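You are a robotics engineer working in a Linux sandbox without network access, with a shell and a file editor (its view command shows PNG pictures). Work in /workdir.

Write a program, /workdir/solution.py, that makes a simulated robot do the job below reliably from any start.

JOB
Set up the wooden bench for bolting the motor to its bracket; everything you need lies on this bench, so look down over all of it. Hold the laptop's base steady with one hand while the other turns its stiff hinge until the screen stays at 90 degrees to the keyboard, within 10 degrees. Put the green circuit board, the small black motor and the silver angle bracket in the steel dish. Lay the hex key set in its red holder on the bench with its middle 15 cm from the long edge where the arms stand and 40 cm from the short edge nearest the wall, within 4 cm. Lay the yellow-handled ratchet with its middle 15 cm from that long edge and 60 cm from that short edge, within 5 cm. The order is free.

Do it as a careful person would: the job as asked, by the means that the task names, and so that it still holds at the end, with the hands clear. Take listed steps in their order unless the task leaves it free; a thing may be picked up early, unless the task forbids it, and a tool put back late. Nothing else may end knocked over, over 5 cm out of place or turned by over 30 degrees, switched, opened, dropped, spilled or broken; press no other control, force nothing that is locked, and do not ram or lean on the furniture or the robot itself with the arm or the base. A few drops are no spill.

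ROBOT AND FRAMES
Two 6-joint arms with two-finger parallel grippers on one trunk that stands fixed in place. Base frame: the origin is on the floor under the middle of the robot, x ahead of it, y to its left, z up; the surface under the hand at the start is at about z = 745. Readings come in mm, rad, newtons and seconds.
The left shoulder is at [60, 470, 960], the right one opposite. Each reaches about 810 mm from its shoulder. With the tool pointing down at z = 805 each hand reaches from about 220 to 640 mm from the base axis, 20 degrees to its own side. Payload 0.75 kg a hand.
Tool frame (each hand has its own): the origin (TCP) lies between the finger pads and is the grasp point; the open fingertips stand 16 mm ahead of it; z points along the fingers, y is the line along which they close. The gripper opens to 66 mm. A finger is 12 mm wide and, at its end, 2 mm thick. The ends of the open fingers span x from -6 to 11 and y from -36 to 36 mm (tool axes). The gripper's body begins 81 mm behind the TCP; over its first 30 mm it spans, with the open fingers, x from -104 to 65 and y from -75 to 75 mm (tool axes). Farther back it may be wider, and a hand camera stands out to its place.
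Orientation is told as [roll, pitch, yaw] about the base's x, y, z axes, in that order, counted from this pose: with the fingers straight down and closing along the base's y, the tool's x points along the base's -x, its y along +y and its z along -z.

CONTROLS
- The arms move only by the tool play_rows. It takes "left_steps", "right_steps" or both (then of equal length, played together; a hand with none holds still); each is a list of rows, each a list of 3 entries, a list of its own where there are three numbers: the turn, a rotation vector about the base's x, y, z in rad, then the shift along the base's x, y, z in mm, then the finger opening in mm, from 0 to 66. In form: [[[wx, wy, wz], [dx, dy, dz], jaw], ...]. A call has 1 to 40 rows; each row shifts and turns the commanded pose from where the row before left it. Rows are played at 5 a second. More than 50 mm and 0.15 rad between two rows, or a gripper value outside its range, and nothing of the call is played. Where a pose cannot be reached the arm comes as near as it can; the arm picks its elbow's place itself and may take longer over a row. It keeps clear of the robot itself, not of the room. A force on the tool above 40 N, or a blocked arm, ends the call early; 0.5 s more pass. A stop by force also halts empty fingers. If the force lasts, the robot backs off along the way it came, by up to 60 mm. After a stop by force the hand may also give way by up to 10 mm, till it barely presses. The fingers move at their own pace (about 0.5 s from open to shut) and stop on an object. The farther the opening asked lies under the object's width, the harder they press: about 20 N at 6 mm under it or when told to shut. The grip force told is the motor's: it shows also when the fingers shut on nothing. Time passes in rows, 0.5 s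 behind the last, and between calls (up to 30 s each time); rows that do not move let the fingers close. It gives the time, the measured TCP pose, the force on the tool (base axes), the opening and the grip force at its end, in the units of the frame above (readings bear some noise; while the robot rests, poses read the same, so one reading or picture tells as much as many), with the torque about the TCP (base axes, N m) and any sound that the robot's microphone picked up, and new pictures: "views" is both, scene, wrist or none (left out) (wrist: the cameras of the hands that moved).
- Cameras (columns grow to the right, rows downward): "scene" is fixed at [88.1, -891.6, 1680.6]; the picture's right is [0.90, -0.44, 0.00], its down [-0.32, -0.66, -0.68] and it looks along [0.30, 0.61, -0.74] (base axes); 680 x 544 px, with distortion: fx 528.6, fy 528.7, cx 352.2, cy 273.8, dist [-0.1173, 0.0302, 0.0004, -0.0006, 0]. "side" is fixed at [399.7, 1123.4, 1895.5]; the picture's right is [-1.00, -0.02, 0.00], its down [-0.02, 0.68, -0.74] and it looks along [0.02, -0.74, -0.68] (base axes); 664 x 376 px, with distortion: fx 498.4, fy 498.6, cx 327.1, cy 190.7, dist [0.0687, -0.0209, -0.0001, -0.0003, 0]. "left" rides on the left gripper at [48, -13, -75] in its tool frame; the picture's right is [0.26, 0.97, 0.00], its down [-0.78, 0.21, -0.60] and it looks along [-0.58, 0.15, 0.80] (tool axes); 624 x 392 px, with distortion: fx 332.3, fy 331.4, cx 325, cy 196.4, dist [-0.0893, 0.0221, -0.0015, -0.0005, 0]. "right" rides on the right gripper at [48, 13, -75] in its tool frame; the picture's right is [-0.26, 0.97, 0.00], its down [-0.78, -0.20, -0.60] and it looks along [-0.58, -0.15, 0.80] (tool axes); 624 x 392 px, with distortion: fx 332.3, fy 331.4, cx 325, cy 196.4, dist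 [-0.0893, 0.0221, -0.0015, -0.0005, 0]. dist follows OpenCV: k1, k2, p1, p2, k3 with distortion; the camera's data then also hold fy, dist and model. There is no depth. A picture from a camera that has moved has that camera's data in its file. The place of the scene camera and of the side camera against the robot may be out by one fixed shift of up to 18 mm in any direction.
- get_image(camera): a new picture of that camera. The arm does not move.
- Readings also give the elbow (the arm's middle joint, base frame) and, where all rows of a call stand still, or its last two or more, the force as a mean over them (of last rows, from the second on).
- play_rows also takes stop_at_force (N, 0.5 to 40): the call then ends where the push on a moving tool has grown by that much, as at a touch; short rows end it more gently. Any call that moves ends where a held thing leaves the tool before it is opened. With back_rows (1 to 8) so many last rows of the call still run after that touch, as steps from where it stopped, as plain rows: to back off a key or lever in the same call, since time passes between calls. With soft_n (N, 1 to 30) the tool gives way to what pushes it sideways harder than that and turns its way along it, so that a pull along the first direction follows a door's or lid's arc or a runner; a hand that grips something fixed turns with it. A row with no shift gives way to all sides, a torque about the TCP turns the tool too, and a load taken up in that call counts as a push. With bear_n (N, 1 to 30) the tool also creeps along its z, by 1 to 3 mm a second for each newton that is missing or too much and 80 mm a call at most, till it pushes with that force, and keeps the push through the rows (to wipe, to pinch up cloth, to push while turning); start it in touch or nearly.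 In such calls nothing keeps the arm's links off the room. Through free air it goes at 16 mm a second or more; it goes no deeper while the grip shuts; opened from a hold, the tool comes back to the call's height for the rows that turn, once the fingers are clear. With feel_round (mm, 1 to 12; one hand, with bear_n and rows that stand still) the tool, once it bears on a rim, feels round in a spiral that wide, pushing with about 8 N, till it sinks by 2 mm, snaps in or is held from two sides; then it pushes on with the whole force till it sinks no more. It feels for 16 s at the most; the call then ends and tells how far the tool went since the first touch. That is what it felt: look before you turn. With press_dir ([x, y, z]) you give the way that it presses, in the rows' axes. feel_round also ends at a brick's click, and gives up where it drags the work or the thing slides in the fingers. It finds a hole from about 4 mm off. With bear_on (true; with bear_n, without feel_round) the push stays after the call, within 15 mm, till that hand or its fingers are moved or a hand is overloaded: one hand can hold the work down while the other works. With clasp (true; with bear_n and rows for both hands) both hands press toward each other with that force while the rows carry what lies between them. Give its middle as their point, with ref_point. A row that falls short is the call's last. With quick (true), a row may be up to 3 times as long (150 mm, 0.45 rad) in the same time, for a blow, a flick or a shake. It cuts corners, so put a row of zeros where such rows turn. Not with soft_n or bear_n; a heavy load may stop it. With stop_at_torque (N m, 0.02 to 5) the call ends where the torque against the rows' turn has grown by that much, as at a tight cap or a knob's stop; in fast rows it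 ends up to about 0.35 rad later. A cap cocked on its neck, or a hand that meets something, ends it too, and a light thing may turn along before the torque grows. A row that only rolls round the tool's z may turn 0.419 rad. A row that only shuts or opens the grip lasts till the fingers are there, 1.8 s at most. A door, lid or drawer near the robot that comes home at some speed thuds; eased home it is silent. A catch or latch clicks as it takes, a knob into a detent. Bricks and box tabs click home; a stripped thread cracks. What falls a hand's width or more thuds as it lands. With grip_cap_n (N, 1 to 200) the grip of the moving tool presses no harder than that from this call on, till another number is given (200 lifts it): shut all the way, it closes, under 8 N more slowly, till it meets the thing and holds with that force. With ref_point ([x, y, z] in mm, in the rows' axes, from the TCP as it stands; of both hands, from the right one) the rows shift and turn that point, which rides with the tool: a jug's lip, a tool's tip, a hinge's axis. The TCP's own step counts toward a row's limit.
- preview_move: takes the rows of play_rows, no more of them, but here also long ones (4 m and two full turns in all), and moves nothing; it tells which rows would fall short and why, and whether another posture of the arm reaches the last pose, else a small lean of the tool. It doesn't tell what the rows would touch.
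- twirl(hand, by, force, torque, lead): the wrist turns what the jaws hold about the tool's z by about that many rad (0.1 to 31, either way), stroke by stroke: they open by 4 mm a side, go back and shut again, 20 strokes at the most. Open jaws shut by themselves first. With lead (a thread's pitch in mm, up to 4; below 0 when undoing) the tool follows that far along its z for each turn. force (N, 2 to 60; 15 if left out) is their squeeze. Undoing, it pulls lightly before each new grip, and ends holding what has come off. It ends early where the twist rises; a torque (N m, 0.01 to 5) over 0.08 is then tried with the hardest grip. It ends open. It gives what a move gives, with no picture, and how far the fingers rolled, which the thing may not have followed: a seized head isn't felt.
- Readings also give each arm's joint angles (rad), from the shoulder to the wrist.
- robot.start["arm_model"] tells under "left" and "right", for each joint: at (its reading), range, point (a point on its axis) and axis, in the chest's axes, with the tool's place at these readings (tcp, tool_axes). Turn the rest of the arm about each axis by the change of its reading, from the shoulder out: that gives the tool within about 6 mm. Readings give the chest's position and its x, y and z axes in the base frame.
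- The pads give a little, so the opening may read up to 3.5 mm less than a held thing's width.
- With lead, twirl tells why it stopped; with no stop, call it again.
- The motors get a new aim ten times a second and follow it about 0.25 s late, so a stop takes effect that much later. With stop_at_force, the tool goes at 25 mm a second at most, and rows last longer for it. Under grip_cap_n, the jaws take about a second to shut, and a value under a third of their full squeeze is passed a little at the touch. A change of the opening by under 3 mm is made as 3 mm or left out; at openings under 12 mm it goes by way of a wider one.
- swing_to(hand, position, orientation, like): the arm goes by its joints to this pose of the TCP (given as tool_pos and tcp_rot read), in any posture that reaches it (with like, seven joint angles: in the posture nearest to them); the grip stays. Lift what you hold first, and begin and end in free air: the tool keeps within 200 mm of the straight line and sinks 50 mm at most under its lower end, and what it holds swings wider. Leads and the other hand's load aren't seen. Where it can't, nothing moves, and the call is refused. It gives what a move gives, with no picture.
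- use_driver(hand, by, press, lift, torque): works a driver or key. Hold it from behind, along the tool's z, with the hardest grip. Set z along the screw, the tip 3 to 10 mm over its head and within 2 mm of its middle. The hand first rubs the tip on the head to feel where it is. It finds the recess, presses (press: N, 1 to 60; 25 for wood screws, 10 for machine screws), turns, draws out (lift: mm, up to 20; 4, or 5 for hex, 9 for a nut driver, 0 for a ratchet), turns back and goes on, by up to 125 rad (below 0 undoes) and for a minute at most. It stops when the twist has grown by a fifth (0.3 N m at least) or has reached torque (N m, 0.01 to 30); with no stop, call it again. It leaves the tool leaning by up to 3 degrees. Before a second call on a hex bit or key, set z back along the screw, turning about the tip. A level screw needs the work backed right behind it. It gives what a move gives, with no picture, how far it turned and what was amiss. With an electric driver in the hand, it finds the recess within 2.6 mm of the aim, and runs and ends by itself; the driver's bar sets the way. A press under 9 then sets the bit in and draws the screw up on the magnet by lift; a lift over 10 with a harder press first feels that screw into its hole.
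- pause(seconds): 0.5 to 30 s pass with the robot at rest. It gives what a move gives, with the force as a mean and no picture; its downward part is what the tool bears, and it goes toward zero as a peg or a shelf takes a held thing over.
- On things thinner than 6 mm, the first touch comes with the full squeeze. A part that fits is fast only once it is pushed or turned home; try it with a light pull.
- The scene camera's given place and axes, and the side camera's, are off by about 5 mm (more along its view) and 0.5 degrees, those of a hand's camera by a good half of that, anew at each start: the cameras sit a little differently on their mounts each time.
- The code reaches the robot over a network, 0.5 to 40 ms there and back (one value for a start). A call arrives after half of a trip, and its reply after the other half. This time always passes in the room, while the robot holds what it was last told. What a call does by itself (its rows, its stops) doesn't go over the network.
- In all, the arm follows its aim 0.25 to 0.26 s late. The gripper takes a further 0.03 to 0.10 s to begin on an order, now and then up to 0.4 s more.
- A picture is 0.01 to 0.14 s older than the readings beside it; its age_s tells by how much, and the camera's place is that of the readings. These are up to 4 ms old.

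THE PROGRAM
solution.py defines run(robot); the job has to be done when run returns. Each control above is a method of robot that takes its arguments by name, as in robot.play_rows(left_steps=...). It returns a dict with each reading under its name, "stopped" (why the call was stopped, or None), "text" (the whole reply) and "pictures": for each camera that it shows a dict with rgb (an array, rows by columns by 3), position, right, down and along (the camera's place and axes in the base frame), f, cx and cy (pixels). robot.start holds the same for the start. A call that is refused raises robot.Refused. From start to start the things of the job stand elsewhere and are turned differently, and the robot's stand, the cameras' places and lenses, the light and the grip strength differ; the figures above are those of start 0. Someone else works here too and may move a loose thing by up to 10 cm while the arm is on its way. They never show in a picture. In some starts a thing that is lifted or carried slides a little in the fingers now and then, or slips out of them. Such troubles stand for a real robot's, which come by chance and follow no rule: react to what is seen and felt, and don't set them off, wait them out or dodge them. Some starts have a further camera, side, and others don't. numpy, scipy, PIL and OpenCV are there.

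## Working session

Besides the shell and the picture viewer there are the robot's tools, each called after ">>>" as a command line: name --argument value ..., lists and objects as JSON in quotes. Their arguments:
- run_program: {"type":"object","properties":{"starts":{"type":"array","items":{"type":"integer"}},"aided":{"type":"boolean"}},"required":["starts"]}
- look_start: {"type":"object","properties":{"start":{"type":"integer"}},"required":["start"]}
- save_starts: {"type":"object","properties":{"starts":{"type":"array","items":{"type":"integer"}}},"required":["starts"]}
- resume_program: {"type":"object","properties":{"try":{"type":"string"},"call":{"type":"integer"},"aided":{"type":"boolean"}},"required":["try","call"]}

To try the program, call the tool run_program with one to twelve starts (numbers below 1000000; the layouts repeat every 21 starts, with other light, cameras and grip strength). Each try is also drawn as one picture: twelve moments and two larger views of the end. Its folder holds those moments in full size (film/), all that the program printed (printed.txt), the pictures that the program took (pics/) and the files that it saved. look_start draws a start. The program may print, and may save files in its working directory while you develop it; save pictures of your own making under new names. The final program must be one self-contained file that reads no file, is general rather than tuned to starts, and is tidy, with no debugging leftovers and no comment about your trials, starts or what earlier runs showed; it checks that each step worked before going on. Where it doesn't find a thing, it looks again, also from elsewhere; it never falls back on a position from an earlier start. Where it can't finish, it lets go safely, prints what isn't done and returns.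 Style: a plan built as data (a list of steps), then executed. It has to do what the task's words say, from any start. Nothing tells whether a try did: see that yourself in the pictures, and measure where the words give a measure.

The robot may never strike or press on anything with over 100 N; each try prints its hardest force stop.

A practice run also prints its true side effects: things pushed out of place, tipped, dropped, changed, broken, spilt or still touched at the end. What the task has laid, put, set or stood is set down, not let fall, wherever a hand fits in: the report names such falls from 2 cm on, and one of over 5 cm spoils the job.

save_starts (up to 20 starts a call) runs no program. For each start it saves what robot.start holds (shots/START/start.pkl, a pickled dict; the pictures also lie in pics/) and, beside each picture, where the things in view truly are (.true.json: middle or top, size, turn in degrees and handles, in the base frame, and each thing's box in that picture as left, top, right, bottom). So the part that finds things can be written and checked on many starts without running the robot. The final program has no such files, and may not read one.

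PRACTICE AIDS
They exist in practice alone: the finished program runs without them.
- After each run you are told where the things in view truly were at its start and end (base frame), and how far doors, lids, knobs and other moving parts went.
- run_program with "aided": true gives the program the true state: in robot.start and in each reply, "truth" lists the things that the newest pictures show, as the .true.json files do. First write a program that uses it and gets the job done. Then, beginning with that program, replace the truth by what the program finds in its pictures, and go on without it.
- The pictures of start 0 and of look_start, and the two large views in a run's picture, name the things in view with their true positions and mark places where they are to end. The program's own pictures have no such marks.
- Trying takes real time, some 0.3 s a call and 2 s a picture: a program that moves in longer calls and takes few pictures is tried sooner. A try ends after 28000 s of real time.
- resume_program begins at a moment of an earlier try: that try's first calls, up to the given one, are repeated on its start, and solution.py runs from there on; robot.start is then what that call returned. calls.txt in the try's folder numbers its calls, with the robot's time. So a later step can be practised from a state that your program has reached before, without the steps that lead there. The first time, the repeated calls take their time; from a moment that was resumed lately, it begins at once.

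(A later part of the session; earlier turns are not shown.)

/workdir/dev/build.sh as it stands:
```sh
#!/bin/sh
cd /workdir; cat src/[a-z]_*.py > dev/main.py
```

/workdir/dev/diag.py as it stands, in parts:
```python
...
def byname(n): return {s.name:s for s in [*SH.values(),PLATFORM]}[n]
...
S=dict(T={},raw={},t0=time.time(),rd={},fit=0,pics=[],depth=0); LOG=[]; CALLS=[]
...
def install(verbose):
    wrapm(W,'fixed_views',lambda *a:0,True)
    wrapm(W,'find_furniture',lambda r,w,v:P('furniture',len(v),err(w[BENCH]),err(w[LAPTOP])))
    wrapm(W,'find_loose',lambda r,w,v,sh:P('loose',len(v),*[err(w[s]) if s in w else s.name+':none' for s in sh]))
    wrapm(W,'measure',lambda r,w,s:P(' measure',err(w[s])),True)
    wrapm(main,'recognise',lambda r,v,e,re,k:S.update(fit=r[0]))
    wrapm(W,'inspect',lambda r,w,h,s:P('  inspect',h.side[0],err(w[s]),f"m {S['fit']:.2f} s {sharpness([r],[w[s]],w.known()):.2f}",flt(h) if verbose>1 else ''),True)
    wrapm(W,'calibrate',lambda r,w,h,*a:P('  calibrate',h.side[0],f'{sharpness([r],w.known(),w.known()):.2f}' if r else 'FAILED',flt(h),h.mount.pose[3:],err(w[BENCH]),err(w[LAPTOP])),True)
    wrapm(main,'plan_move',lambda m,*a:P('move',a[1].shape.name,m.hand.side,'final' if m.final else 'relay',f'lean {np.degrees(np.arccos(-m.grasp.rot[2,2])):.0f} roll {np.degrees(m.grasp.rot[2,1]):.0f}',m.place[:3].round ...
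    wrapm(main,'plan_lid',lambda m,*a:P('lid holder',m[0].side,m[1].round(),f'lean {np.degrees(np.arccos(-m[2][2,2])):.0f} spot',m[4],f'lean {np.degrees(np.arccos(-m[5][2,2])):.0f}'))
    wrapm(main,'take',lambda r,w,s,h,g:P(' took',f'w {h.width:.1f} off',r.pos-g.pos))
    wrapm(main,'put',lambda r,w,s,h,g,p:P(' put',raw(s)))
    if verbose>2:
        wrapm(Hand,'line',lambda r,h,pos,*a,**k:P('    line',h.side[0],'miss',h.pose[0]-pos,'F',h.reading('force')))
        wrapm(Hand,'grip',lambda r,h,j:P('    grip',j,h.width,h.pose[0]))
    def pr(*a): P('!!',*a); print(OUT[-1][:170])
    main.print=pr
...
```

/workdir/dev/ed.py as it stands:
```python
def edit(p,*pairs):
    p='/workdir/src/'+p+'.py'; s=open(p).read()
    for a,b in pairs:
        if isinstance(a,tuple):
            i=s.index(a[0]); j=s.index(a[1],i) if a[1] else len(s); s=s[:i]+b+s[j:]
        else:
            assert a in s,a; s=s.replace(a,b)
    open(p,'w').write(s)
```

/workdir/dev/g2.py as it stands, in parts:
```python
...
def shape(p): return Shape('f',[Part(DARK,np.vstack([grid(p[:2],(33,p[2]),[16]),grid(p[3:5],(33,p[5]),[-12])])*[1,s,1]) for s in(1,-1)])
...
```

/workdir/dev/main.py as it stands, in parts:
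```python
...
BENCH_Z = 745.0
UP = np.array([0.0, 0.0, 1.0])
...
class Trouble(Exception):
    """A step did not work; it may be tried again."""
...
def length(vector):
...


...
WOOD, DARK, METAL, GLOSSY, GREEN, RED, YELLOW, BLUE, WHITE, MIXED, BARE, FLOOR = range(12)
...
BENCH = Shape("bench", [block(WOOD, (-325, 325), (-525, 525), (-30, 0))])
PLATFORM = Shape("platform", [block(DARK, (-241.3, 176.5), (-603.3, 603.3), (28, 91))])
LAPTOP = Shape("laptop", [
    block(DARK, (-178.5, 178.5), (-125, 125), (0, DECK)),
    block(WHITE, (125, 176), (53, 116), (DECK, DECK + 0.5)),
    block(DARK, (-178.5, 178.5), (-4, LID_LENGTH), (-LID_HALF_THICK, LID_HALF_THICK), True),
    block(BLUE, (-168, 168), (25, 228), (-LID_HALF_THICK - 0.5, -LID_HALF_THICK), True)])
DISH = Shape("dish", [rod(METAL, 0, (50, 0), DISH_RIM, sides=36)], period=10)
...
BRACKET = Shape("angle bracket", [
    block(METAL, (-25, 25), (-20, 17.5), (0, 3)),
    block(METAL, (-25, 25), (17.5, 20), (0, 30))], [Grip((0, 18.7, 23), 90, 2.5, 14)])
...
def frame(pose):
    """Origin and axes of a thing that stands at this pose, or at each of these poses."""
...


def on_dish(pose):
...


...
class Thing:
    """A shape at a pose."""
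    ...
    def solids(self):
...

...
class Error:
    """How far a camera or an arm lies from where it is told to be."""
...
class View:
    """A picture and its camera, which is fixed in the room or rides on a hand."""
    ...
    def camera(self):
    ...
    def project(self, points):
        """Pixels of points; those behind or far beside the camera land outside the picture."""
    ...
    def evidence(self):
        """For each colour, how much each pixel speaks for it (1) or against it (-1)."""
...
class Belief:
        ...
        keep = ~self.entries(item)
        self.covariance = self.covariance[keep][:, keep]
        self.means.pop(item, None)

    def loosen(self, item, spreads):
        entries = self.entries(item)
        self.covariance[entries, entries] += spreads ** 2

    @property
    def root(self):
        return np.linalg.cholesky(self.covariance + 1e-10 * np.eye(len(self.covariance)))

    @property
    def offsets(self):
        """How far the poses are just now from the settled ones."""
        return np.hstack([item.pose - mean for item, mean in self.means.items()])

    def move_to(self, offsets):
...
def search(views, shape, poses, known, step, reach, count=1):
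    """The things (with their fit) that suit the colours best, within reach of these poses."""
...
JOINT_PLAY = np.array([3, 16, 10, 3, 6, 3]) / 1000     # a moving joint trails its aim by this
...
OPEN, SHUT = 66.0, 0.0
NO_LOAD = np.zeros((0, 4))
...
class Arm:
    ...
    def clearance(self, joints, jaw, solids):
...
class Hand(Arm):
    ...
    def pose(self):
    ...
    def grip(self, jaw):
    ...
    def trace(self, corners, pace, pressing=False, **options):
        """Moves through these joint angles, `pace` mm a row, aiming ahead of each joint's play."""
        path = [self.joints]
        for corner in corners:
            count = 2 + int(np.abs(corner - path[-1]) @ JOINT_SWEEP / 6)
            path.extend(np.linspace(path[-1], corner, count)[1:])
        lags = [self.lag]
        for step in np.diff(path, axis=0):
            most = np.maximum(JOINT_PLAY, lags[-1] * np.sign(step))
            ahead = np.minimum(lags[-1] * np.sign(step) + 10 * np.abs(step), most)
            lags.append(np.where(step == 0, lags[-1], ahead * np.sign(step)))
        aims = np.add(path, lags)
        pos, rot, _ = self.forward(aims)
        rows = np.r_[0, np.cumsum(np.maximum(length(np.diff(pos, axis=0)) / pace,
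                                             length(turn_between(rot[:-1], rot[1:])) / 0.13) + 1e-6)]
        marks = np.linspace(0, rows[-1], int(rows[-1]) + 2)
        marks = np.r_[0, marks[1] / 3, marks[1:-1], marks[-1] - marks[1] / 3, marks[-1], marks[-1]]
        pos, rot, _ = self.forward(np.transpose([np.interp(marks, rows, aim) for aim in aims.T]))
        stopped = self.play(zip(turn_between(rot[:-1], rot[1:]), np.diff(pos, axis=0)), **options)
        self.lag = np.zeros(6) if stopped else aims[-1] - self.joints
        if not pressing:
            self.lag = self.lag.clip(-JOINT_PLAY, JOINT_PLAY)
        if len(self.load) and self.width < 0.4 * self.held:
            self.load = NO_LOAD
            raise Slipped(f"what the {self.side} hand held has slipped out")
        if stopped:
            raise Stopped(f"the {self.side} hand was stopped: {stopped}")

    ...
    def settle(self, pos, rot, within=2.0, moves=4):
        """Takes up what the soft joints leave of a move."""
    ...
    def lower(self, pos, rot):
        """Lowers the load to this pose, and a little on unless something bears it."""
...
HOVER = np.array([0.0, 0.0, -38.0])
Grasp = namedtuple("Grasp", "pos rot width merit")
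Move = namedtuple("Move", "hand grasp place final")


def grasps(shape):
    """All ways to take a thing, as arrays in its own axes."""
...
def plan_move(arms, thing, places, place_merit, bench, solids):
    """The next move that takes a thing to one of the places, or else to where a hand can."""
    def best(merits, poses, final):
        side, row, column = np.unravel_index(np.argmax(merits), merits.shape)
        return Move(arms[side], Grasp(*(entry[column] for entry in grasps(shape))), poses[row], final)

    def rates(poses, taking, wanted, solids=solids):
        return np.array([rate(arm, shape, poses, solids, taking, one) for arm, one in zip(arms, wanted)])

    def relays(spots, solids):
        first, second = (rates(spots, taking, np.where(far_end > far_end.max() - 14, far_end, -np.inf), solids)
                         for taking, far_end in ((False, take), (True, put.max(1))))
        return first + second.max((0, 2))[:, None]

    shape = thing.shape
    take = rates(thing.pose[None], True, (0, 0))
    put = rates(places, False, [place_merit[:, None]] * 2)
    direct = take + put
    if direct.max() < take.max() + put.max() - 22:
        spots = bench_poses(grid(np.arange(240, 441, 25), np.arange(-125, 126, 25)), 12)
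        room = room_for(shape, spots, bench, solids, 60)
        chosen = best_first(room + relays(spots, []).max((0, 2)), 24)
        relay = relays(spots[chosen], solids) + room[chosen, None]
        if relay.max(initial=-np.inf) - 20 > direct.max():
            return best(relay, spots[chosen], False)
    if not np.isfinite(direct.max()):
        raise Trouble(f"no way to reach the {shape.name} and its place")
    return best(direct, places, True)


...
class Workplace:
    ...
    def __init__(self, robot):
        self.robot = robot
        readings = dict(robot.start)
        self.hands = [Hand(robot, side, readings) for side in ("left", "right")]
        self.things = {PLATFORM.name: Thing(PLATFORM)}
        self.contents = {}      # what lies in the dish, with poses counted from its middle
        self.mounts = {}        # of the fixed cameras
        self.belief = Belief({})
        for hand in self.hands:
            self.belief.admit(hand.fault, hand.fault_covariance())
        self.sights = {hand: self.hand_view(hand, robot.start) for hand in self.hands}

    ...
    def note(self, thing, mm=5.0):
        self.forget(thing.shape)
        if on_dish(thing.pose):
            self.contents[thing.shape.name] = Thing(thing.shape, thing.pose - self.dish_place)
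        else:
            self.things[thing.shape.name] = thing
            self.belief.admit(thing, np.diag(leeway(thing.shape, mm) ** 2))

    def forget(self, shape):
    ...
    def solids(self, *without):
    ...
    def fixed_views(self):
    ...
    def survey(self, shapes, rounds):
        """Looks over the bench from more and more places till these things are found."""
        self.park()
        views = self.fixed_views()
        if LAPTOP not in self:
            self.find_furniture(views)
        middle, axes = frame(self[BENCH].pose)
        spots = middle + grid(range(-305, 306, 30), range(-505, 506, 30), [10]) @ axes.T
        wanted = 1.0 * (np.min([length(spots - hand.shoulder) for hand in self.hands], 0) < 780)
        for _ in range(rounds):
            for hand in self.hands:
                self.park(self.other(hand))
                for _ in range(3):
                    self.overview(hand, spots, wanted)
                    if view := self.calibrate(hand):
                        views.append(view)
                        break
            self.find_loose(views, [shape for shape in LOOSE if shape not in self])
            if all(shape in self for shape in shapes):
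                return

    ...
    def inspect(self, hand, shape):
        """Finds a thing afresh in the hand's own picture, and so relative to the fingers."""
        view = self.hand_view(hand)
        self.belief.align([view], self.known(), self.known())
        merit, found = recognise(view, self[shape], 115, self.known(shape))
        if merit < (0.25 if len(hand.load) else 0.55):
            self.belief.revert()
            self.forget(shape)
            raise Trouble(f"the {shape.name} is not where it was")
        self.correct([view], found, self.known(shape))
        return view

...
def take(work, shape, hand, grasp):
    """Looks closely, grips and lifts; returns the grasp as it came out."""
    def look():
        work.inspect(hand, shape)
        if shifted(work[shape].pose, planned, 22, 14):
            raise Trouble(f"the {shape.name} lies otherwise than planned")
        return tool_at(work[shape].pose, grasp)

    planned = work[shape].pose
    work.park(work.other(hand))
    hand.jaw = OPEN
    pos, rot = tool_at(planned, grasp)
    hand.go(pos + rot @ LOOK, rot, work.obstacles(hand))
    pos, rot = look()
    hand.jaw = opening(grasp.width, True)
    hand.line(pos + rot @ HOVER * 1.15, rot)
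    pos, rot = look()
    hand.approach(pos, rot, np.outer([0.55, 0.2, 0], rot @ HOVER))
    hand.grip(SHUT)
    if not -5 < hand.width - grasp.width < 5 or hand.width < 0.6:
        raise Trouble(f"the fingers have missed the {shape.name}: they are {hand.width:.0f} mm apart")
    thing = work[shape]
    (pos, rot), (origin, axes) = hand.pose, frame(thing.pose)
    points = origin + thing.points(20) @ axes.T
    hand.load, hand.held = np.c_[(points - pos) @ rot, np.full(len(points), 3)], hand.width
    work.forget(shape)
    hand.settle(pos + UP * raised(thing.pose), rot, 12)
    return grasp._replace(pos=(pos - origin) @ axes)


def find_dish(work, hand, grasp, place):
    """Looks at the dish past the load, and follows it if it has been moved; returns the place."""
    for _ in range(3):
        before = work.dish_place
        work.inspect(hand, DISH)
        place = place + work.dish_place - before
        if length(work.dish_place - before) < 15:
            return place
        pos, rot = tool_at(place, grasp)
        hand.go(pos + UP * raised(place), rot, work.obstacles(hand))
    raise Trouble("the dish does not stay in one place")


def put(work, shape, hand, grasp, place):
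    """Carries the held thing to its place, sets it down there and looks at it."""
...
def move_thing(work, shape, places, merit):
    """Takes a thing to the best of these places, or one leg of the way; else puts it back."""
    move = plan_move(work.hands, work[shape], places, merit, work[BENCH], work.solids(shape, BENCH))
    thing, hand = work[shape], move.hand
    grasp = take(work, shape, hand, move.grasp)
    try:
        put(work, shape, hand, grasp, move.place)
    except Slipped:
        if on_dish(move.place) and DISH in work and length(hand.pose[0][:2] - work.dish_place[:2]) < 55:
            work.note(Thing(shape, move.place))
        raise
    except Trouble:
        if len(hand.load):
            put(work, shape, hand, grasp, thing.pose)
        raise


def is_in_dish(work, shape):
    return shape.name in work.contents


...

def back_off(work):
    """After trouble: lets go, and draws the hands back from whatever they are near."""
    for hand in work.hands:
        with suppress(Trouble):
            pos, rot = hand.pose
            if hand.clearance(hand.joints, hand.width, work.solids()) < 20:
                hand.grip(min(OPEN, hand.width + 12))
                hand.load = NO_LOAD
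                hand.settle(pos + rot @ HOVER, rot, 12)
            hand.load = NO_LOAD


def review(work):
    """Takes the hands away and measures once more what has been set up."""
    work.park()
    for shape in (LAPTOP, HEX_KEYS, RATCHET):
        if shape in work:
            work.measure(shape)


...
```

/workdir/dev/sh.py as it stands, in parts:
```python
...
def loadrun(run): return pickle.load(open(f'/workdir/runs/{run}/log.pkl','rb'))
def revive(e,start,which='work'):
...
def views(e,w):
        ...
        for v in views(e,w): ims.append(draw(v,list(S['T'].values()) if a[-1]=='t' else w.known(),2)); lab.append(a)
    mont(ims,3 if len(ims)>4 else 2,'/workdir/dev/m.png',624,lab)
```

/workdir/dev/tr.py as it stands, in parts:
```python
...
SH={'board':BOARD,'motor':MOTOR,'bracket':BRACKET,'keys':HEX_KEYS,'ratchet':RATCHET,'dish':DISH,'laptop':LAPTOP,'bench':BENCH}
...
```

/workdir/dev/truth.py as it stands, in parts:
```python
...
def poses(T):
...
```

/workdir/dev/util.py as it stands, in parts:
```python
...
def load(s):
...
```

```bash
cd /workdir; export OMP_NUM_THREADS=1 OPENBLAS_NUM_THREADS=1; cat > /tmp/e.py <<'E'
import sys; sys.path.insert(0,'/workdir/dev')
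from ed import edit
edit('d_arm',(('        self.lag = np.zeros(6) if stopped','        if len(self.load) and'),
'''        self.lag = aims[-1] - self.joints if pressing else lags[-1].clip(-JOINT_PLAY, JOINT_PLAY)
        self.lag *= not stopped
'''))
edit('g_world',
('''        self.mounts = {}        # of the fixed cameras
''','''        self.mounts = {}        # of the fixed cameras
        self.lost = {}          # where things were that have to be looked for again
        self.blanks = []        # close pictures that did not show what they should have
'''),
('''        self.forget(thing.shape)
        if on_dish''','''        self.forget(thing.shape)
        self.lost.pop(thing.shape.name, None)
        if on_dish'''),
('''    @property
    def dish_place''','''    def lose(self, shape, place):
        self.forget(shape)
        self.lost[shape.name] = place[:2]

    @property
    def dish_place'''),
('''        views = self.fixed_views()
        if LAPTOP not in self:''','''        views = self.fixed_views() + self.blanks
        if LAPTOP not in self:'''),
('''        for _ in range(rounds):
''','''        for place in self.lost.values():
            wanted[length(spots[:, :2] - place) < 110] *= 12
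        for _ in range(rounds):
'''),
('''            self.forget(shape)
            raise Trouble(f"the {shape.name} is not where it was")''','''            self.lose(shape, self[shape].pose)
            self.blanks.append(view)
            raise Trouble(f"the {shape.name} is not where it was")'''))
edit('h_skills',
('''    work.forget(shape)
    hand.settle(pos + UP''','''    work.lose(shape, pos)
    work.blanks.clear()
    hand.settle(pos + UP'''),
(('    move = plan_move(','def is_in_dish'),'''    thing = work[shape]
    try:
        hand, grasp, place = plan_move(work.hands, thing, places, merit, work[BENCH], work.solids(shape, BENCH))
    except Trouble:
        work.lose(shape, thing.pose)
        raise
    grasp = take(work, shape, hand, grasp)
    try:
        put(work, shape, hand, grasp, place)
    except Slipped:
        work.lose(shape, hand.pose[0])
        if on_dish(place) and DISH in work and length(hand.pose[0][:2] - work.dish_place[:2]) < 55:
            work.note(Thing(shape, place))
        raise
    except Trouble:
        if len(hand.load):
            put(work, shape, hand, grasp, thing.pose)
        raise


'''),
(('def back_off','def review'),'''def back_off(work):
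    """After trouble: sets down what is held, lets go, and draws back from whatever is near."""
    for hand in work.hands:
        pos, rot = hand.pose
        holding = len(hand.load) > 0
        if holding:
            with suppress(Trouble):
                hand.lower(pos - UP * (pos[2] + (hand.load[:, :3] @ rot[2]).min() - BENCH_Z), rot)
        hand.load = NO_LOAD
        if holding or hand.clearance(hand.joints, hand.width, work.solids()) < 20:
            with suppress(Trouble):
                hand.grip(min(OPEN, hand.width + 12))
                hand.settle(hand.pose[0] + rot @ HOVER, rot, 12)


'''))
edit('f_moves',('Move = namedtuple("Move", "hand grasp place final")\n',''),
('"""The next move that takes a thing to one of the places, or else to where a hand can."""','"""Hand, grasp and place for taking a thing to one of the places, or else to where a hand can."""'),
('def best(merits, poses, final):','def best(merits, poses):'),
('return Move(arms[side], Grasp(*(entry[column] for entry in grasps(shape))), poses[row], final)','return arms[side], Grasp(*(entry[column] for entry in grasps(shape))), poses[row]'),
('spots[chosen], False)\n    if not','spots[chosen])\n    if not'),('best(direct, places, True)','best(direct, places)'))
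s=open('/workdir/dev/diag.py').read()
s=s.replace("m.hand.side,'final' if m.final else 'relay',","m[0].side,'final' if (a[2]==m[2]).all(1).any() else 'relay',").replace('m.grasp','m[1]').replace('m.place','m[2]')
open('/workdir/dev/diag.py','w').write(s)
E
python /tmp/e.py; sh dev/build.sh; grep -n "spots\[chosen\]" dev/main.py; python -c "
import sys; sys.path.insert(0,'dev'); import diag"; python -m pyflakes dev/main.py 2>&1 | head
```

```text
1125:        relay = relays(spots[chosen], solids) + room[chosen, None]
1127:            return best(relay, spots[chosen])
python3.13: No module named pyflakes
```

>>> run_program --starts '[0,6,7,8,9,10,11,12]' --aided true

```text
start 0: the program ran to its end; ended at 468 s after 201 calls; force stops 0; side effects: none; picture: runs/017_start0/film.png
truly, at the start (base frame, mm): laptop middle [671.0, -146.0, 754.0], turned -78.0 degrees; laptop lid middle [479.0, -188.0, 857.0], turned to 130.3 degrees (shut 0.0, open 135.0); driver board middle [365.0, 43.0, 754.0], turned -126.0 degrees; steel parts dish middle [535.0, 221.0, 767.0], turned -14.0 degrees; stepper motor middle [417.0, -145.0, 774.0], turned 14.0 degrees; angle bracket middle [470.0, -75.0, 760.0], turned 93.0 degrees; hex key set middle [251.0, 92.0, 759.0], turned -9.0 degrees; packing bench top [525.0, -75.0, 745.0], turned -90.0 degrees; ratchet middle [410.0, -452.0, 761.0], turned 154.0 degrees
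truly, at the end (base frame, mm): laptop middle [671.0, -146.0, 754.0], turned -78.0 degrees; laptop lid middle [562.0, -170.0, 886.0], turned to 85.7 degrees (shut 0.0, open 135.0); driver board middle [528.0, 212.0, 758.0], turned 149.0 degrees; steel parts dish middle [534.0, 221.0, 767.0], turned -14.0 degrees; stepper motor middle [552.0, 243.0, 779.0], turned -30.0 degrees; angle bracket middle [534.0, 210.0, 782.0], turned 150.0 degrees; hex key set middle [351.0, 45.0, 759.0], turned 90.0 degrees; packing bench top [525.0, -75.0, 745.0], turned -90.0 degrees; ratchet middle [352.0, -149.0, 761.0], turned 151.0 degrees
truly, parts that move: laptop lid turns from 0 (shut) to 135 (open) degrees: 130.3 at the start, 85.7 to 130.5 on the way, 85.7 at the end; laptop power button slides from 0 (shut) to 2 (open) mm: -0 at the start, -0 to -0 on the way, -0 at the end
[147 355s] !! lay the hex key set at its place: what the left hand held has slipped out
[201 459s] end; cpu 120 wall 855

start 6: the program ran to its end; ended at 1264 s after 490 calls; force stops 1, the hardest at 40 N; side effects: none; picture: runs/017_start6/film.png
truly, at the start (base frame, mm): laptop middle [606.0, -140.0, 754.0], turned -90.0 degrees; laptop lid middle [409.0, -141.0, 857.0], turned to 130.3 degrees (shut 0.0, open 135.0); driver board middle [288.0, 7.0, 754.0], turned 90.0 degrees; steel parts dish middle [481.0, 279.0, 767.0], turned 2.0 degrees; stepper motor middle [331.0, -82.0, 774.0], turned -132.0 degrees; angle bracket middle [358.0, 11.0, 760.0], turned 2.0 degrees; hex key set middle [265.0, 230.0, 759.0], turned 175.0 degrees; packing bench top [525.0, -75.0, 745.0], turned -90.0 degrees; ratchet middle [394.0, -325.0, 761.0], turned 65.0 degrees
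truly, at the end (base frame, mm): laptop middle [606.0, -140.0, 754.0], turned -90.0 degrees; laptop lid middle [480.0, -141.0, 886.0], turned to 92.6 degrees (shut 0.0, open 135.0); driver board middle [470.0, 266.0, 760.0], turned 150.0 degrees; steel parts dish middle [475.0, 276.0, 767.0], turned 1.0 degrees; stepper motor middle [492.0, 297.0, 779.0], turned -29.0 degrees; angle bracket middle [365.0, -4.0, 760.0], turned 3.0 degrees; hex key set middle [349.0, 48.0, 777.0], turned -90.0 degrees; ratchet middle [347.0, -158.0, 761.0], turned -60.0 degrees
truly, parts that move: laptop lid turns from 0 (shut) to 135 (open) degrees: 130.3 at the start, 92.6 to 130.5 on the way, 92.6 at the end; laptop power button slides from 0 (shut) to 2 (open) mm: -0 at the start, -0 to -0 on the way, -0 at the end
[70 185s] !! put the angle bracket in the dish: the angle bracket is not where it was
[90 238s] !! put the angle bracket in the dish: the angle bracket is not to be seen
[110 292s] !! put the angle bracket in the dish: the angle bracket is not to be seen
[130 345s] !! put the angle bracket in the dish: the angle bracket is not to be seen
[150 398s] !! put the angle bracket in the dish: the angle bracket is not to be seen
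[170 452s] !! put the angle bracket in the dish: the angle bracket is not to be seen
[194 503s] !! lay the hex key set at its place: the left hand was stopped: stopped in row 6 (left hand): the force on the tool passed its limit at 40 N (the readings are 
[257 650s] !! put the angle bracket in the dish: the angle bracket is not to be seen
[277 703s] !! put the angle bracket in the dish: the angle bracket is not to be seen
[297 756s] !! put the angle bracket in the dish: the angle bracket is not to be seen
[317 808s] !! put the angle bracket in the dish: the angle bracket is not to be seen
[337 862s] !! put the angle bracket in the dish: the angle bracket is not to be seen
[357 915s] !! put the angle bracket in the dish: the angle bracket is not to be seen
[383 977s] !! put the angle bracket in the dish: the angle bracket is not to be seen
[403 1030s] !! put the angle bracket in the dish: the angle bracket is not to be seen
[423 1085s] !! put the angle bracket in the dish: the angle bracket is not to be seen
[443 1140s] !! put the angle bracket in the dish: the angle bracket is not to be seen
[463 1196s] !! put the angle bracket in the dish: the angle bracket is not to be seen
[483 1249s] !! put the angle bracket in the dish: the angle bracket is not to be seen
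[490 1256s] !! NOT DONE: put the angle bracket in the dish
[490 1256s] end; cpu 326 wall 1948

start 7: the program ran to its end; ended at 461 s after 196 calls; force stops 0; side effects: none; picture: runs/017_start7/film.png
truly, at the start (base frame, mm): laptop middle [630.0, -130.0, 754.0], turned -90.0 degrees; laptop lid middle [433.0, -130.0, 857.0], turned to 130.3 degrees (shut 0.0, open 135.0); driver board middle [252.0, -52.0, 754.0], turned 36.0 degrees; steel parts dish middle [538.0, 217.0, 767.0], turned -126.0 degrees; stepper motor middle [364.0, -269.0, 774.0], turned 94.0 degrees; angle bracket middle [393.0, -179.0, 760.0], turned 128.0 degrees; hex key set middle [290.0, 147.0, 759.0], turned -101.0 degrees; packing bench top [525.0, -125.0, 745.0], turned -90.0 degrees; ratchet middle [435.0, -386.0, 761.0], turned 151.0 degrees
truly, at the end (base frame, mm): laptop middle [630.0, -130.0, 754.0], turned -90.0 degrees; laptop lid middle [509.0, -130.0, 886.0], turned to 90.2 degrees (shut 0.0, open 135.0); driver board middle [538.0, 202.0, 758.0], turned 150.0 degrees; steel parts dish middle [542.0, 211.0, 767.0], turned -127.0 degrees; stepper motor middle [560.0, 232.0, 779.0], turned 57.0 degrees; angle bracket middle [541.0, 198.0, 782.0], turned 151.0 degrees; hex key set middle [357.0, -10.0, 759.0], turned -60.0 degrees; packing bench top [525.0, -125.0, 745.0], turned -90.0 degrees; ratchet middle [361.0, -206.0, 761.0], turned -45.0 degrees
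truly, parts that move: laptop lid turns from 0 (shut) to 135 (open) degrees: 130.3 at the start, 90.2 to 130.5 on the way, 90.2 at the end; laptop power button slides from 0 (shut) to 2 (open) mm: -0 at the start, -0 to -0 on the way, -0 at the end
[104 275s] !! put the angle bracket in the dish: the angle bracket is not where it was
[196 454s] end; cpu 106 wall 773

start 8: the program ran to its end; ended at 419 s after 187 calls; force stops 0; side effects: none; picture: runs/017_start8/film.png
truly, at the start (base frame, mm): laptop middle [702.0, -234.0, 754.0], turned -93.0 degrees; laptop lid middle [506.0, -223.0, 857.0], turned to 130.3 degrees (shut 0.0, open 135.0); driver board middle [418.0, -27.0, 754.0], turned 92.0 degrees; steel parts dish middle [430.0, 197.0, 767.0], turned -10.0 degrees; stepper motor middle [479.0, -345.0, 774.0], turned 59.0 degrees; angle bracket middle [354.0, -226.0, 760.0], turned 48.0 degrees; hex key set middle [289.0, 110.0, 759.0], turned 111.0 degrees; packing bench top [525.0, -175.0, 745.0], turned -90.0 degrees; ratchet middle [299.0, -422.0, 761.0], turned -56.0 degrees
truly, at the end (base frame, mm): laptop middle [702.0, -234.0, 754.0], turned -93.0 degrees; laptop lid middle [591.0, -228.0, 886.0], turned to 85.2 degrees (shut 0.0, open 135.0); driver board middle [421.0, 201.0, 758.0], turned 60.0 degrees; steel parts dish middle [431.0, 197.0, 767.0], turned -10.0 degrees; stepper motor middle [457.0, 181.0, 779.0], turned -120.0 degrees; angle bracket middle [423.0, 199.0, 782.0], turned 60.0 degrees; hex key set middle [349.0, -54.0, 759.0], turned -90.0 degrees; packing bench top [525.0, -175.0, 745.0], turned -90.0 degrees; ratchet middle [353.0, -250.0, 761.0], turned -30.0 degrees
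truly, parts that move: laptop lid turns from 0 (shut) to 135 (open) degrees: 130.3 at the start, 85.2 to 130.5 on the way, 85.2 at the end; laptop power button slides from 0 (shut) to 2 (open) mm: -0 at the start, -0 to -0 on the way, -0 at the end
[52 156s] !! put the circuit board in the dish: the dish is not where it was
[187 411s] end; cpu 106 wall 778

start 9: the program ran to its end; ended at 1297 s after 486 calls; force stops 0; side effects: none; picture: runs/017_start9/film.png
truly, at the start (base frame, mm): laptop middle [647.0, 103.0, 754.0], turned -8.0 degrees; laptop lid middle [621.0, -92.0, 857.0], turned to 130.3 degrees (shut 0.0, open 135.0); driver board middle [293.0, 289.0, 754.0], turned -25.0 degrees; steel parts dish middle [461.0, 428.0, 767.0], turned 164.0 degrees; stepper motor middle [270.0, -109.0, 774.0], turned -16.0 degrees; angle bracket middle [225.0, 86.0, 760.0], turned 166.0 degrees; hex key set middle [286.0, 430.0, 759.0], turned -97.0 degrees; packing bench top [475.0, 75.0, 745.0], turned -90.0 degrees; ratchet middle [488.0, -273.0, 761.0], turned 3.0 degrees; laptop power button middle [485.0, 24.0, 764.0], slid to -0.0 (shut 0.0, open 2.0)
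truly, at the end (base frame, mm): laptop middle [647.0, 103.0, 754.0], turned -8.0 degrees; laptop lid middle [631.0, -19.0, 886.0], turned to 90.9 degrees (shut 0.0, open 135.0); driver board middle [465.0, 438.0, 758.0], turned -1.0 degrees; steel parts dish middle [463.0, 428.0, 767.0], turned 164.0 degrees; stepper motor middle [467.0, 399.0, 779.0], turned -1.0 degrees; angle bracket middle [225.0, 86.0, 760.0], turned 166.0 degrees; hex key set middle [304.0, 207.0, 759.0], turned 75.0 degrees; packing bench top [475.0, 75.0, 745.0], turned -90.0 degrees; ratchet middle [301.0, 0.0, 761.0], turned 60.0 degrees
truly, parts that move: laptop lid turns from 0 (shut) to 135 (open) degrees: 130.3 at the start, 90.9 to 130.6 on the way, 90.9 at the end; laptop power button slides from 0 (shut) to 2 (open) mm: -0 at the start, -0 to -0 on the way, -0 at the end
[89 244s] !! put the angle bracket in the dish: the angle bracket is not to be seen
[109 299s] !! put the angle bracket in the dish: the angle bracket is not to be seen
[129 352s] !! put the angle bracket in the dish: the angle bracket is not to be seen
[149 405s] !! put the angle bracket in the dish: the angle bracket is not to be seen
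[169 459s] !! put the angle bracket in the dish: the angle bracket is not to be seen
[189 513s] !! put the angle bracket in the dish: the angle bracket is not to be seen
[253 665s] !! put the angle bracket in the dish: the angle bracket is not to be seen
[273 719s] !! put the angle bracket in the dish: the angle bracket is not to be seen
[293 773s] !! put the angle bracket in the dish: the angle bracket is not to be seen
[313 828s] !! put the angle bracket in the dish: the angle bracket is not to be seen
[333 883s] !! put the angle bracket in the dish: the angle bracket is not to be seen
[353 936s] !! put the angle bracket in the dish: the angle bracket is not to be seen
[379 1000s] !! put the angle bracket in the dish: the angle bracket is not to be seen
[399 1055s] !! put the angle bracket in the dish: the angle bracket is not to be seen
[419 1112s] !! put the angle bracket in the dish: the angle bracket is not to be seen
[439 1168s] !! put the angle bracket in the dish: the angle bracket is not to be seen
[459 1226s] !! put the angle bracket in the dish: the angle bracket is not to be seen
[479 1284s] !! put the angle bracket in the dish: the angle bracket is not to be seen
[486 1289s] !! NOT DONE: put the angle bracket in the dish
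[486 1289s] end; cpu 327 wall 1986

start 10: the program ran to its end; ended at 432 s after 181 calls; force stops 0; side effects: none; picture: runs/017_start10/film.png
truly, at the start (base frame, mm): laptop middle [606.0, -92.0, 754.0], turned -174.0 degrees; laptop lid middle [587.0, 104.0, 857.0], turned to 130.3 degrees (shut 0.0, open 135.0); driver board middle [223.0, -11.0, 754.0], turned -136.0 degrees; steel parts dish middle [461.0, 178.0, 767.0], turned -89.0 degrees; stepper motor middle [225.0, -223.0, 774.0], turned -35.0 degrees; angle bracket middle [360.0, -81.0, 760.0], turned -163.0 degrees; hex key set middle [254.0, 214.0, 759.0], turned -17.0 degrees; packing bench top [475.0, -125.0, 745.0], turned -90.0 degrees; ratchet middle [281.0, -356.0, 761.0], turned -36.0 degrees
truly, at the end (base frame, mm): laptop middle [606.0, -92.0, 754.0], turned -174.0 degrees; laptop lid middle [594.0, 31.0, 886.0], turned to 91.5 degrees (shut 0.0, open 135.0); driver board middle [477.0, 175.0, 760.0], turned -90.0 degrees; steel parts dish middle [465.0, 175.0, 767.0], turned -88.0 degrees; stepper motor middle [437.0, 174.0, 779.0], turned -90.0 degrees; angle bracket middle [486.0, 168.0, 784.0], turned -1.0 degrees; hex key set middle [302.0, -2.0, 759.0], turned 90.0 degrees; packing bench top [475.0, -125.0, 745.0], turned -90.0 degrees; ratchet middle [301.0, -200.0, 761.0], turned 119.0 degrees
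truly, parts that move: laptop lid turns from 0 (shut) to 135 (open) degrees: 130.3 at the start, 91.5 to 130.6 on the way, 91.5 at the end
[49 155s] !! put the motor in the dish: the motor lies otherwise than planned
[88 233s] !! put the angle bracket in the dish: no way to reach the angle bracket and its place
[181 424s] end; cpu 106 wall 757

start 11: the program ran to its end; ended at 430 s after 186 calls; force stops 0; side effects: none; picture: runs/017_start11/film.png
truly, at the start (base frame, mm): laptop middle [612.0, -245.0, 754.0], turned -87.0 degrees; laptop lid middle [415.0, -254.0, 857.0], turned to 130.3 degrees (shut 0.0, open 135.0); driver board middle [310.0, -30.0, 754.0], turned -83.0 degrees; steel parts dish middle [418.0, 280.0, 767.0], turned -170.0 degrees; stepper motor middle [385.0, -174.0, 774.0], turned -113.0 degrees; angle bracket middle [395.0, -84.0, 760.0], turned -139.0 degrees; hex key set middle [317.0, 124.0, 759.0], turned -109.0 degrees; packing bench top [475.0, -125.0, 745.0], turned -90.0 degrees; ratchet middle [306.0, -402.0, 761.0], turned -30.0 degrees
truly, at the end (base frame, mm): laptop middle [612.0, -245.0, 754.0], turned -87.0 degrees; laptop lid middle [484.0, -251.0, 886.0], turned to 93.4 degrees (shut 0.0, open 135.0); driver board middle [419.0, 291.0, 758.0], turned 0.0 degrees; steel parts dish middle [417.0, 281.0, 767.0], turned -170.0 degrees; stepper motor middle [419.0, 251.0, 780.0], turned 180.0 degrees; angle bracket middle [419.0, 295.0, 782.0], turned 90.0 degrees; hex key set middle [300.0, -8.0, 759.0], turned -90.0 degrees; packing bench top [475.0, -125.0, 745.0], turned -90.0 degrees; ratchet middle [300.0, -201.0, 761.0], turned 61.0 degrees
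truly, parts that move: laptop lid turns from 0 (shut) to 135 (open) degrees: 130.3 at the start, 93.3 to 130.7 on the way, 93.4 at the end; laptop power button slides from 0 (shut) to 2 (open) mm: -0 at the start, -0 to -0 on the way, -0 at the end
[72 196s] !! put the motor in the dish: the motor is not where it was
[186 422s] end; cpu 100 wall 785

start 12: the program ran to its end; ended at 408 s after 174 calls; force stops 0; side effects: none; picture: runs/017_start12/film.png
truly, at the start (base frame, mm): laptop middle [668.0, -111.0, 754.0], turned -4.0 degrees; laptop lid middle [654.0, -307.0, 857.0], turned to 130.3 degrees (shut 0.0, open 135.0); driver board middle [297.0, 40.0, 754.0], turned -2.0 degrees; steel parts dish middle [484.0, 144.0, 767.0], turned -123.0 degrees; stepper motor middle [214.0, -81.0, 774.0], turned -6.0 degrees; angle bracket middle [399.0, -101.0, 760.0], turned -116.0 degrees; hex key set middle [313.0, 181.0, 759.0], turned 111.0 degrees; packing bench top [475.0, -25.0, 745.0], turned -90.0 degrees; ratchet middle [257.0, -375.0, 761.0], turned -109.0 degrees; laptop power button middle [511.0, -200.0, 764.0], slid to -0.0 (shut 0.0, open 2.0)
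truly, at the end (base frame, mm): laptop middle [668.0, -111.0, 754.0], turned -4.0 degrees; laptop lid middle [660.0, -227.0, 886.0], turned to 87.6 degrees (shut 0.0, open 135.0); driver board middle [497.0, 158.0, 760.0], turned -45.0 degrees; steel parts dish middle [489.0, 150.0, 767.0], turned -120.0 degrees; stepper motor middle [468.0, 129.0, 779.0], turned -137.0 degrees; angle bracket middle [507.0, 161.0, 784.0], turned 46.0 degrees; hex key set middle [303.0, 95.0, 759.0], turned 89.0 degrees; packing bench top [475.0, -25.0, 745.0], turned -90.0 degrees; ratchet middle [309.0, -106.0, 761.0], turned 118.0 degrees
truly, parts that move: laptop lid turns from 0 (shut) to 135 (open) degrees: 130.3 at the start, 87.6 to 130.5 on the way, 87.6 at the end; laptop power button slides from 0 (shut) to 2 (open) mm: -0 at the start, -0 to -0 on the way, -0 at the end
[174 398s] end; cpu 112 wall 771
```

```bash
cd /workdir; for s in 0 6 7 8 9 10 11 12; do echo "== $s"; grep -E "loose|!!|STOP|SOUND|FAILED" runs/017_start$s/log.txt | cut -c1-150 | awk '!seen[substr($0,index($0,"]"))]++' | head -16; done; grep -h "took" runs/017_*/log.txt | sed 's/.*off//' | tr '\n' ' '
```

```text
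== 0
[9 33s] loose 4 dis:-1,5,0° key:-4,1,2° boa:-1,0,1° rat:-0,3,0° mot:-1,-0,-2° angle bracket:none
[99 262s] loose 4 bra:-0,1,-3°
[147 355s]    STOP stopped in row 8 (left hand): the held thing left the tool; the commanded pose is now the measured one
[147 355s] !! lay the hex key set at its place: what the left hand held has slipped out
[155 368s] loose 4 key:-1,-0,0°
== 6
[9 33s] loose 4 dis:-1,2,0° key:1,3,0° boa:0,3,-0° rat:-1,0,-1° mot:0,2,-14° bra:103,-6,89°!!
[70 185s] !! put the angle bracket in the dish: the angle bracket is not where it was
[78 202s] loose 5 angle bracket:none
[84 220s] loose 7 angle bracket:none
[90 238s] loose 9 angle bracket:none
[90 238s] !! put the angle bracket in the dish: the angle bracket is not to be seen
[184 485s]    STOP stopped in row 6 (left hand): the force on the tool passed its limit at 40 N (the readings are from after the 
[194 503s] !! lay the hex key set at its place: the left hand was stopped: stopped in row 6 (left hand): the force on the tool passed its limit at 40 
[245 614s] loose 4 angle bracket:none
[251 632s] loose 6 angle bracket:none
[257 650s] loose 8 angle bracket:none
[490 1256s] !! NOT DONE: put the angle bracket in the dish
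== 7
[9 32s] loose 4 dis:0,-0,0° key:-1,1,0° boa:0,1,-1° rat:1,1,1° mot:-1,0,-6° angle bracket:none
[96 246s] loose 4 angle bracket:none
[102 265s] loose 6 bra:-168,-420,55°!!
[104 275s] !! put the angle bracket in the dish: the angle bracket is not where it was
[112 296s] loose 5 bra:2,-1,-1°
== 8
[9 33s] loose 4 dis:-1,7,0° key:-1,6,-1° boa:-0,5,-0° rat:-2,7,-1° mot:2,6,17° bra:-0,4,-0°
[52 156s] !! put the circuit board in the dish: the dish is not where it was
[60 172s] loose 5 dis:-0,8,0°
== 9
[9 34s] loose 4 dis:-0,2,0° key:-0,1,-0° boa:-0,1,-0° rat:-1,-2,-1° mot:-1,-0,5° angle bracket:none
[77 210s] loose 4 angle bracket:none
[83 225s] loose 6 angle bracket:none
[89 244s] loose 8 angle bracket:none
[89 244s] !! put the angle bracket in the dish: the angle bracket is not to be seen
[486 1289s] !! NOT DONE: put the angle bracket in the dish
== 10
[9 33s] loose 4 dis:-4,1,0° key:-2,1,-2° boa:-3,0,-1° rat:-4,1,-1° mot:-4,-0,-9° bra:157,189,-107°!!
[49 155s] !! put the motor in the dish: the motor lies otherwise than planned
[88 233s] !! put the angle bracket in the dish: no way to reach the angle bracket and its place
[96 248s] loose 4 bra:-2,0,-1°
== 11
[9 32s] loose 4 dis:-2,-1,0° key:-3,-0,1° boa:-1,-1,-0° rat:-3,3,1° mot:0,2,1° bra:-2,-0,-0°
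[72 196s] !! put the motor in the dish: the motor is not where it was
[80 210s] loose 5 mot:-1,-1,-1°
== 12
[9 34s] loose 4 dis:-1,-2,0° key:-0,-1,-1° boa:-1,-2,-1° rat:1,-1,-0° mot:-1,-4,7° bra:-1,-3,2°
[19 73s]   calibrate r FAILED J[ 0.4 -1.   0.9 -0.2 -0.5 -3.7] B[-10.   2.   0.] [ 1.8 -1.8  2.2] ben:-3,-4,-1° lap:0,-4,-0°,lid129/130
 [-0.6 -1.4 -0.8]  [-1.2 -2.2 -2. ]  [-0.7 -0.4  0. ]  [ 0.3  0.2 -0.8]  [-2.4 -1.6  1.3]  [-0.3 -1.1 -0.4]  [ 4.3  0.5 -0.9]  [0.1 2.6 0.9]  [0.2 0.4 0.3]  [2.6 1.1 1.1]  [ 2.   2.9 -1.3]  [-0.   0.1  1.2]  [ 0.9 -0.3 -0.5]  [1.3 0.2 1.1]  [-2.5 -2.4 -2.1]  [ 1.  -1.  -0.3]  [ 1.4 -0.2 -1. ]  [ 0.4 -1.6 -0.1]  [-4.5 -0.7 -3. ]  [ 1.5  2.1 -1.4]  [-1.5 -0.4 -0.8]  [-1.6  3.8 -3.3]  [2.  3.3 1.8]  [-0.1 -0.2 -0.9]  [ 1.7 -1.1 -1.2]  [-0.6  3.3 -3. ]  [ 3.2  0.3 -0.8]  [ 1.1  0.8 -0.3]  [ 1.5  1.7 -2.5]  [ 1.  -2.3 -0.3]  [-2.7  2.3 -3.6]  [-0.6  1.4 -0.4]  [ 0.4 -1.8  0.7]  [-0.2  1.4 -1.9]  [3.2 2.8 2.4]  [ 0.6 -0.3 -0.9]  [-0.2 -1.6  1.6]  [-0.9 -0.7 -0.1]  [-1.  -0.8  1.3]  [0.4 0.3 0.3]  [-0.6  2.8  0.9]  [4.1 5.7 1.4]  [ 2.3 -0.3 -0.9]  [-4.5 -0.7 -3.1]  [-1.3 -0.6  2.2]  [ 0.8 -0.6  0.4]  [-0.5 -1.3  0.2]  [-1.8  0.8 -1. ]  [-2.  -2.  -0.7]  [-0.4  1.4 -1. ]  [ 3.1 -0.1  2.3] 
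```

View /workdir/runs/017_start6/film.png

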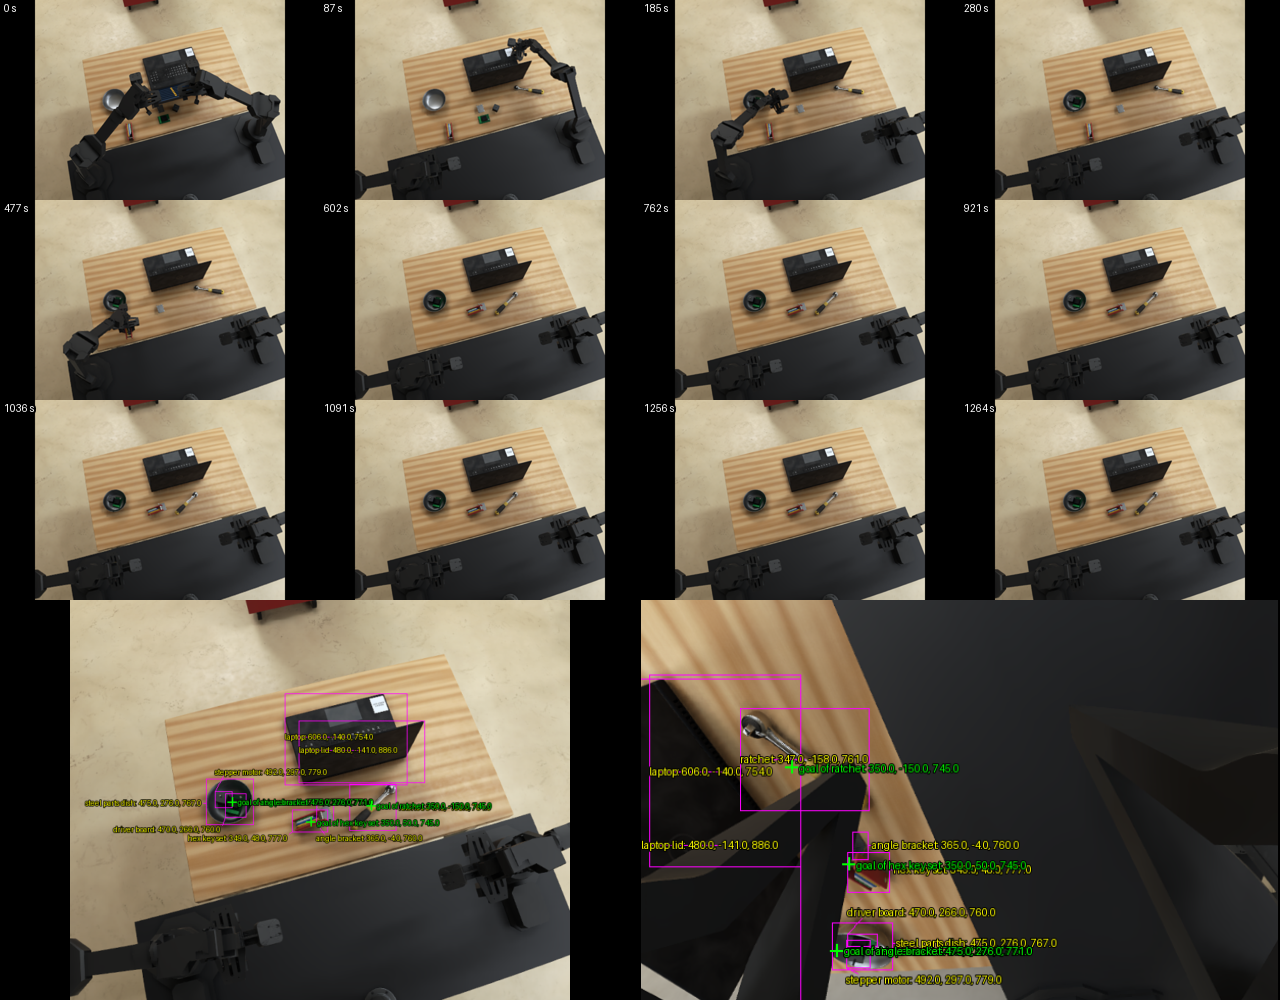

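```bash
cd /workdir; export OMP_NUM_THREADS=1 OPENBLAS_NUM_THREADS=1; cat > dev/b1.py <<'E'
"""collects the surveys of logged runs: (work, views, truth) -> dev/surveys/*.pkl"""
from sh import *
import os
os.makedirs('dev/surveys',exist_ok=True)
for run in sys.argv[1:]:
    L,C,st=loadrun(run); k=0
    for i,e in enumerate(L):
        if e['call']!='fixed_views' or (i+1<len(L) and L[i+1]['call']!='calibrate') or (i+2<len(L) and L[i+2]['call']!='calibrate'): continue
        es=[e]
        for f in L[i+1:i+7]:
            if f['call']!='calibrate': break
            es.append(f)
        k+=1
        if k>2: break
        w,_=revive(es[-1],st,'after'); H={h.side:h for h in w.hands}; vs=[]
        for f in es:
            for h,g in zip(w.hands,f['after'].hands): h.readings=g.readings
            for v in views(f,w): vs.append(dict(picture=v.picture,blind=v.blind,camera=v.camera(),fixed=v.fault is None))
        T={k:t.pose for k,t in S['T'].items()}
        pickle.dump(dict(views=vs,truth=T,known={n:t.pose for n,t in w.things.items()},contents=list(w.contents),n=e['n']),open(f'dev/surveys/{run}_{k}.pkl','wb')); print(run,k,len(vs))
E
cat > dev/sv.py <<'E'
from diag import *
def mk(d):
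    v=View(d['picture'],Error(6)); v.blind=d['blind']; v.camera=lambda c=d['camera']:c; v.fixed=d['fixed']; return v
def survey(p):
    d=pickle.load(open(p if '/' in p else f'/workdir/dev/surveys/{p}.pkl','rb'))
    d['views']=[mk(v) for v in d['views']]; d['truth']={k:Thing(SH.get(k,PLATFORM),p) for k,p in d['truth'].items()}
    d['known']={n:Thing(byname(n),p) for n,p in d['known'].items()}
    return d
ALL=sorted(glob.glob('/workdir/dev/surveys/*.pkl'))
E
cat > dev/b2.py <<'E'
from sv import *
rows=[]
for p in ALL[int(sys.argv[1]):int(sys.argv[2])]:
    d=survey(p); T=d['truth']; b=T['bracket']; known=[t for k,t in T.items() if k!='bracket']; row=[]
    if 'angle bracket' in d['contents']: continue
    for v in d['views']:
        u=v.project(frame(b.pose)[0]+15*UP); eye,_=v.camera(); r=55*v.picture['f']/length(frame(b.pose)[0]-eye)
        M=np.array([[r/50,0,u[0]-r],[0,r/50,u[1]-r]]); crop=lambda im:cv2.warpAffine(im,M,(100,100),flags=cv2.INTER_CUBIC|cv2.WARP_INVERSE_MAP)
        ev=np.uint8(((v.evidence[METAL]+1)*127*(1-v.blind)+v.blind*127).clip(0,255))
        im=np.hstack([crop(v.picture['rgb'][:,:,::-1].copy()),crop(np.dstack([ev]*3))])
        f=search([v],BRACKET,[b.pose],known,2,8)[0][0]
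        cv2.putText(im,f'{f:.2f}',(102,12),0,.45,(0,255,255),1); row.append(im)
    row+=[np.zeros((100,200,3),np.uint8)]*(8-len(row)); row=np.hstack(row); cv2.putText(row,p.split('start')[1][:-4],(2,12),0,.45,(0,255,0),1); rows.append(row)
cv2.imwrite('dev/m.png',np.vstack(rows))
E
python dev/b1.py $(cd runs; ls -d 016_* 017_*) | tr '\n' ';'; python dev/b2.py 0 12
```

```text
016_start1 1 4;016_start1 2 4;016_start2 1 4;016_start2 2 6;017_start0 1 4;017_start0 2 4;017_start10 1 4;017_start10 2 4;017_start11 1 4;017_start11 2 4;017_start12 1 4;017_start6 1 4;017_start6 2 8;017_start7 1 4;017_start7 2 6;017_start8 1 4;017_start8 2 4;017_start9 1 4;017_start9 2 8;
```

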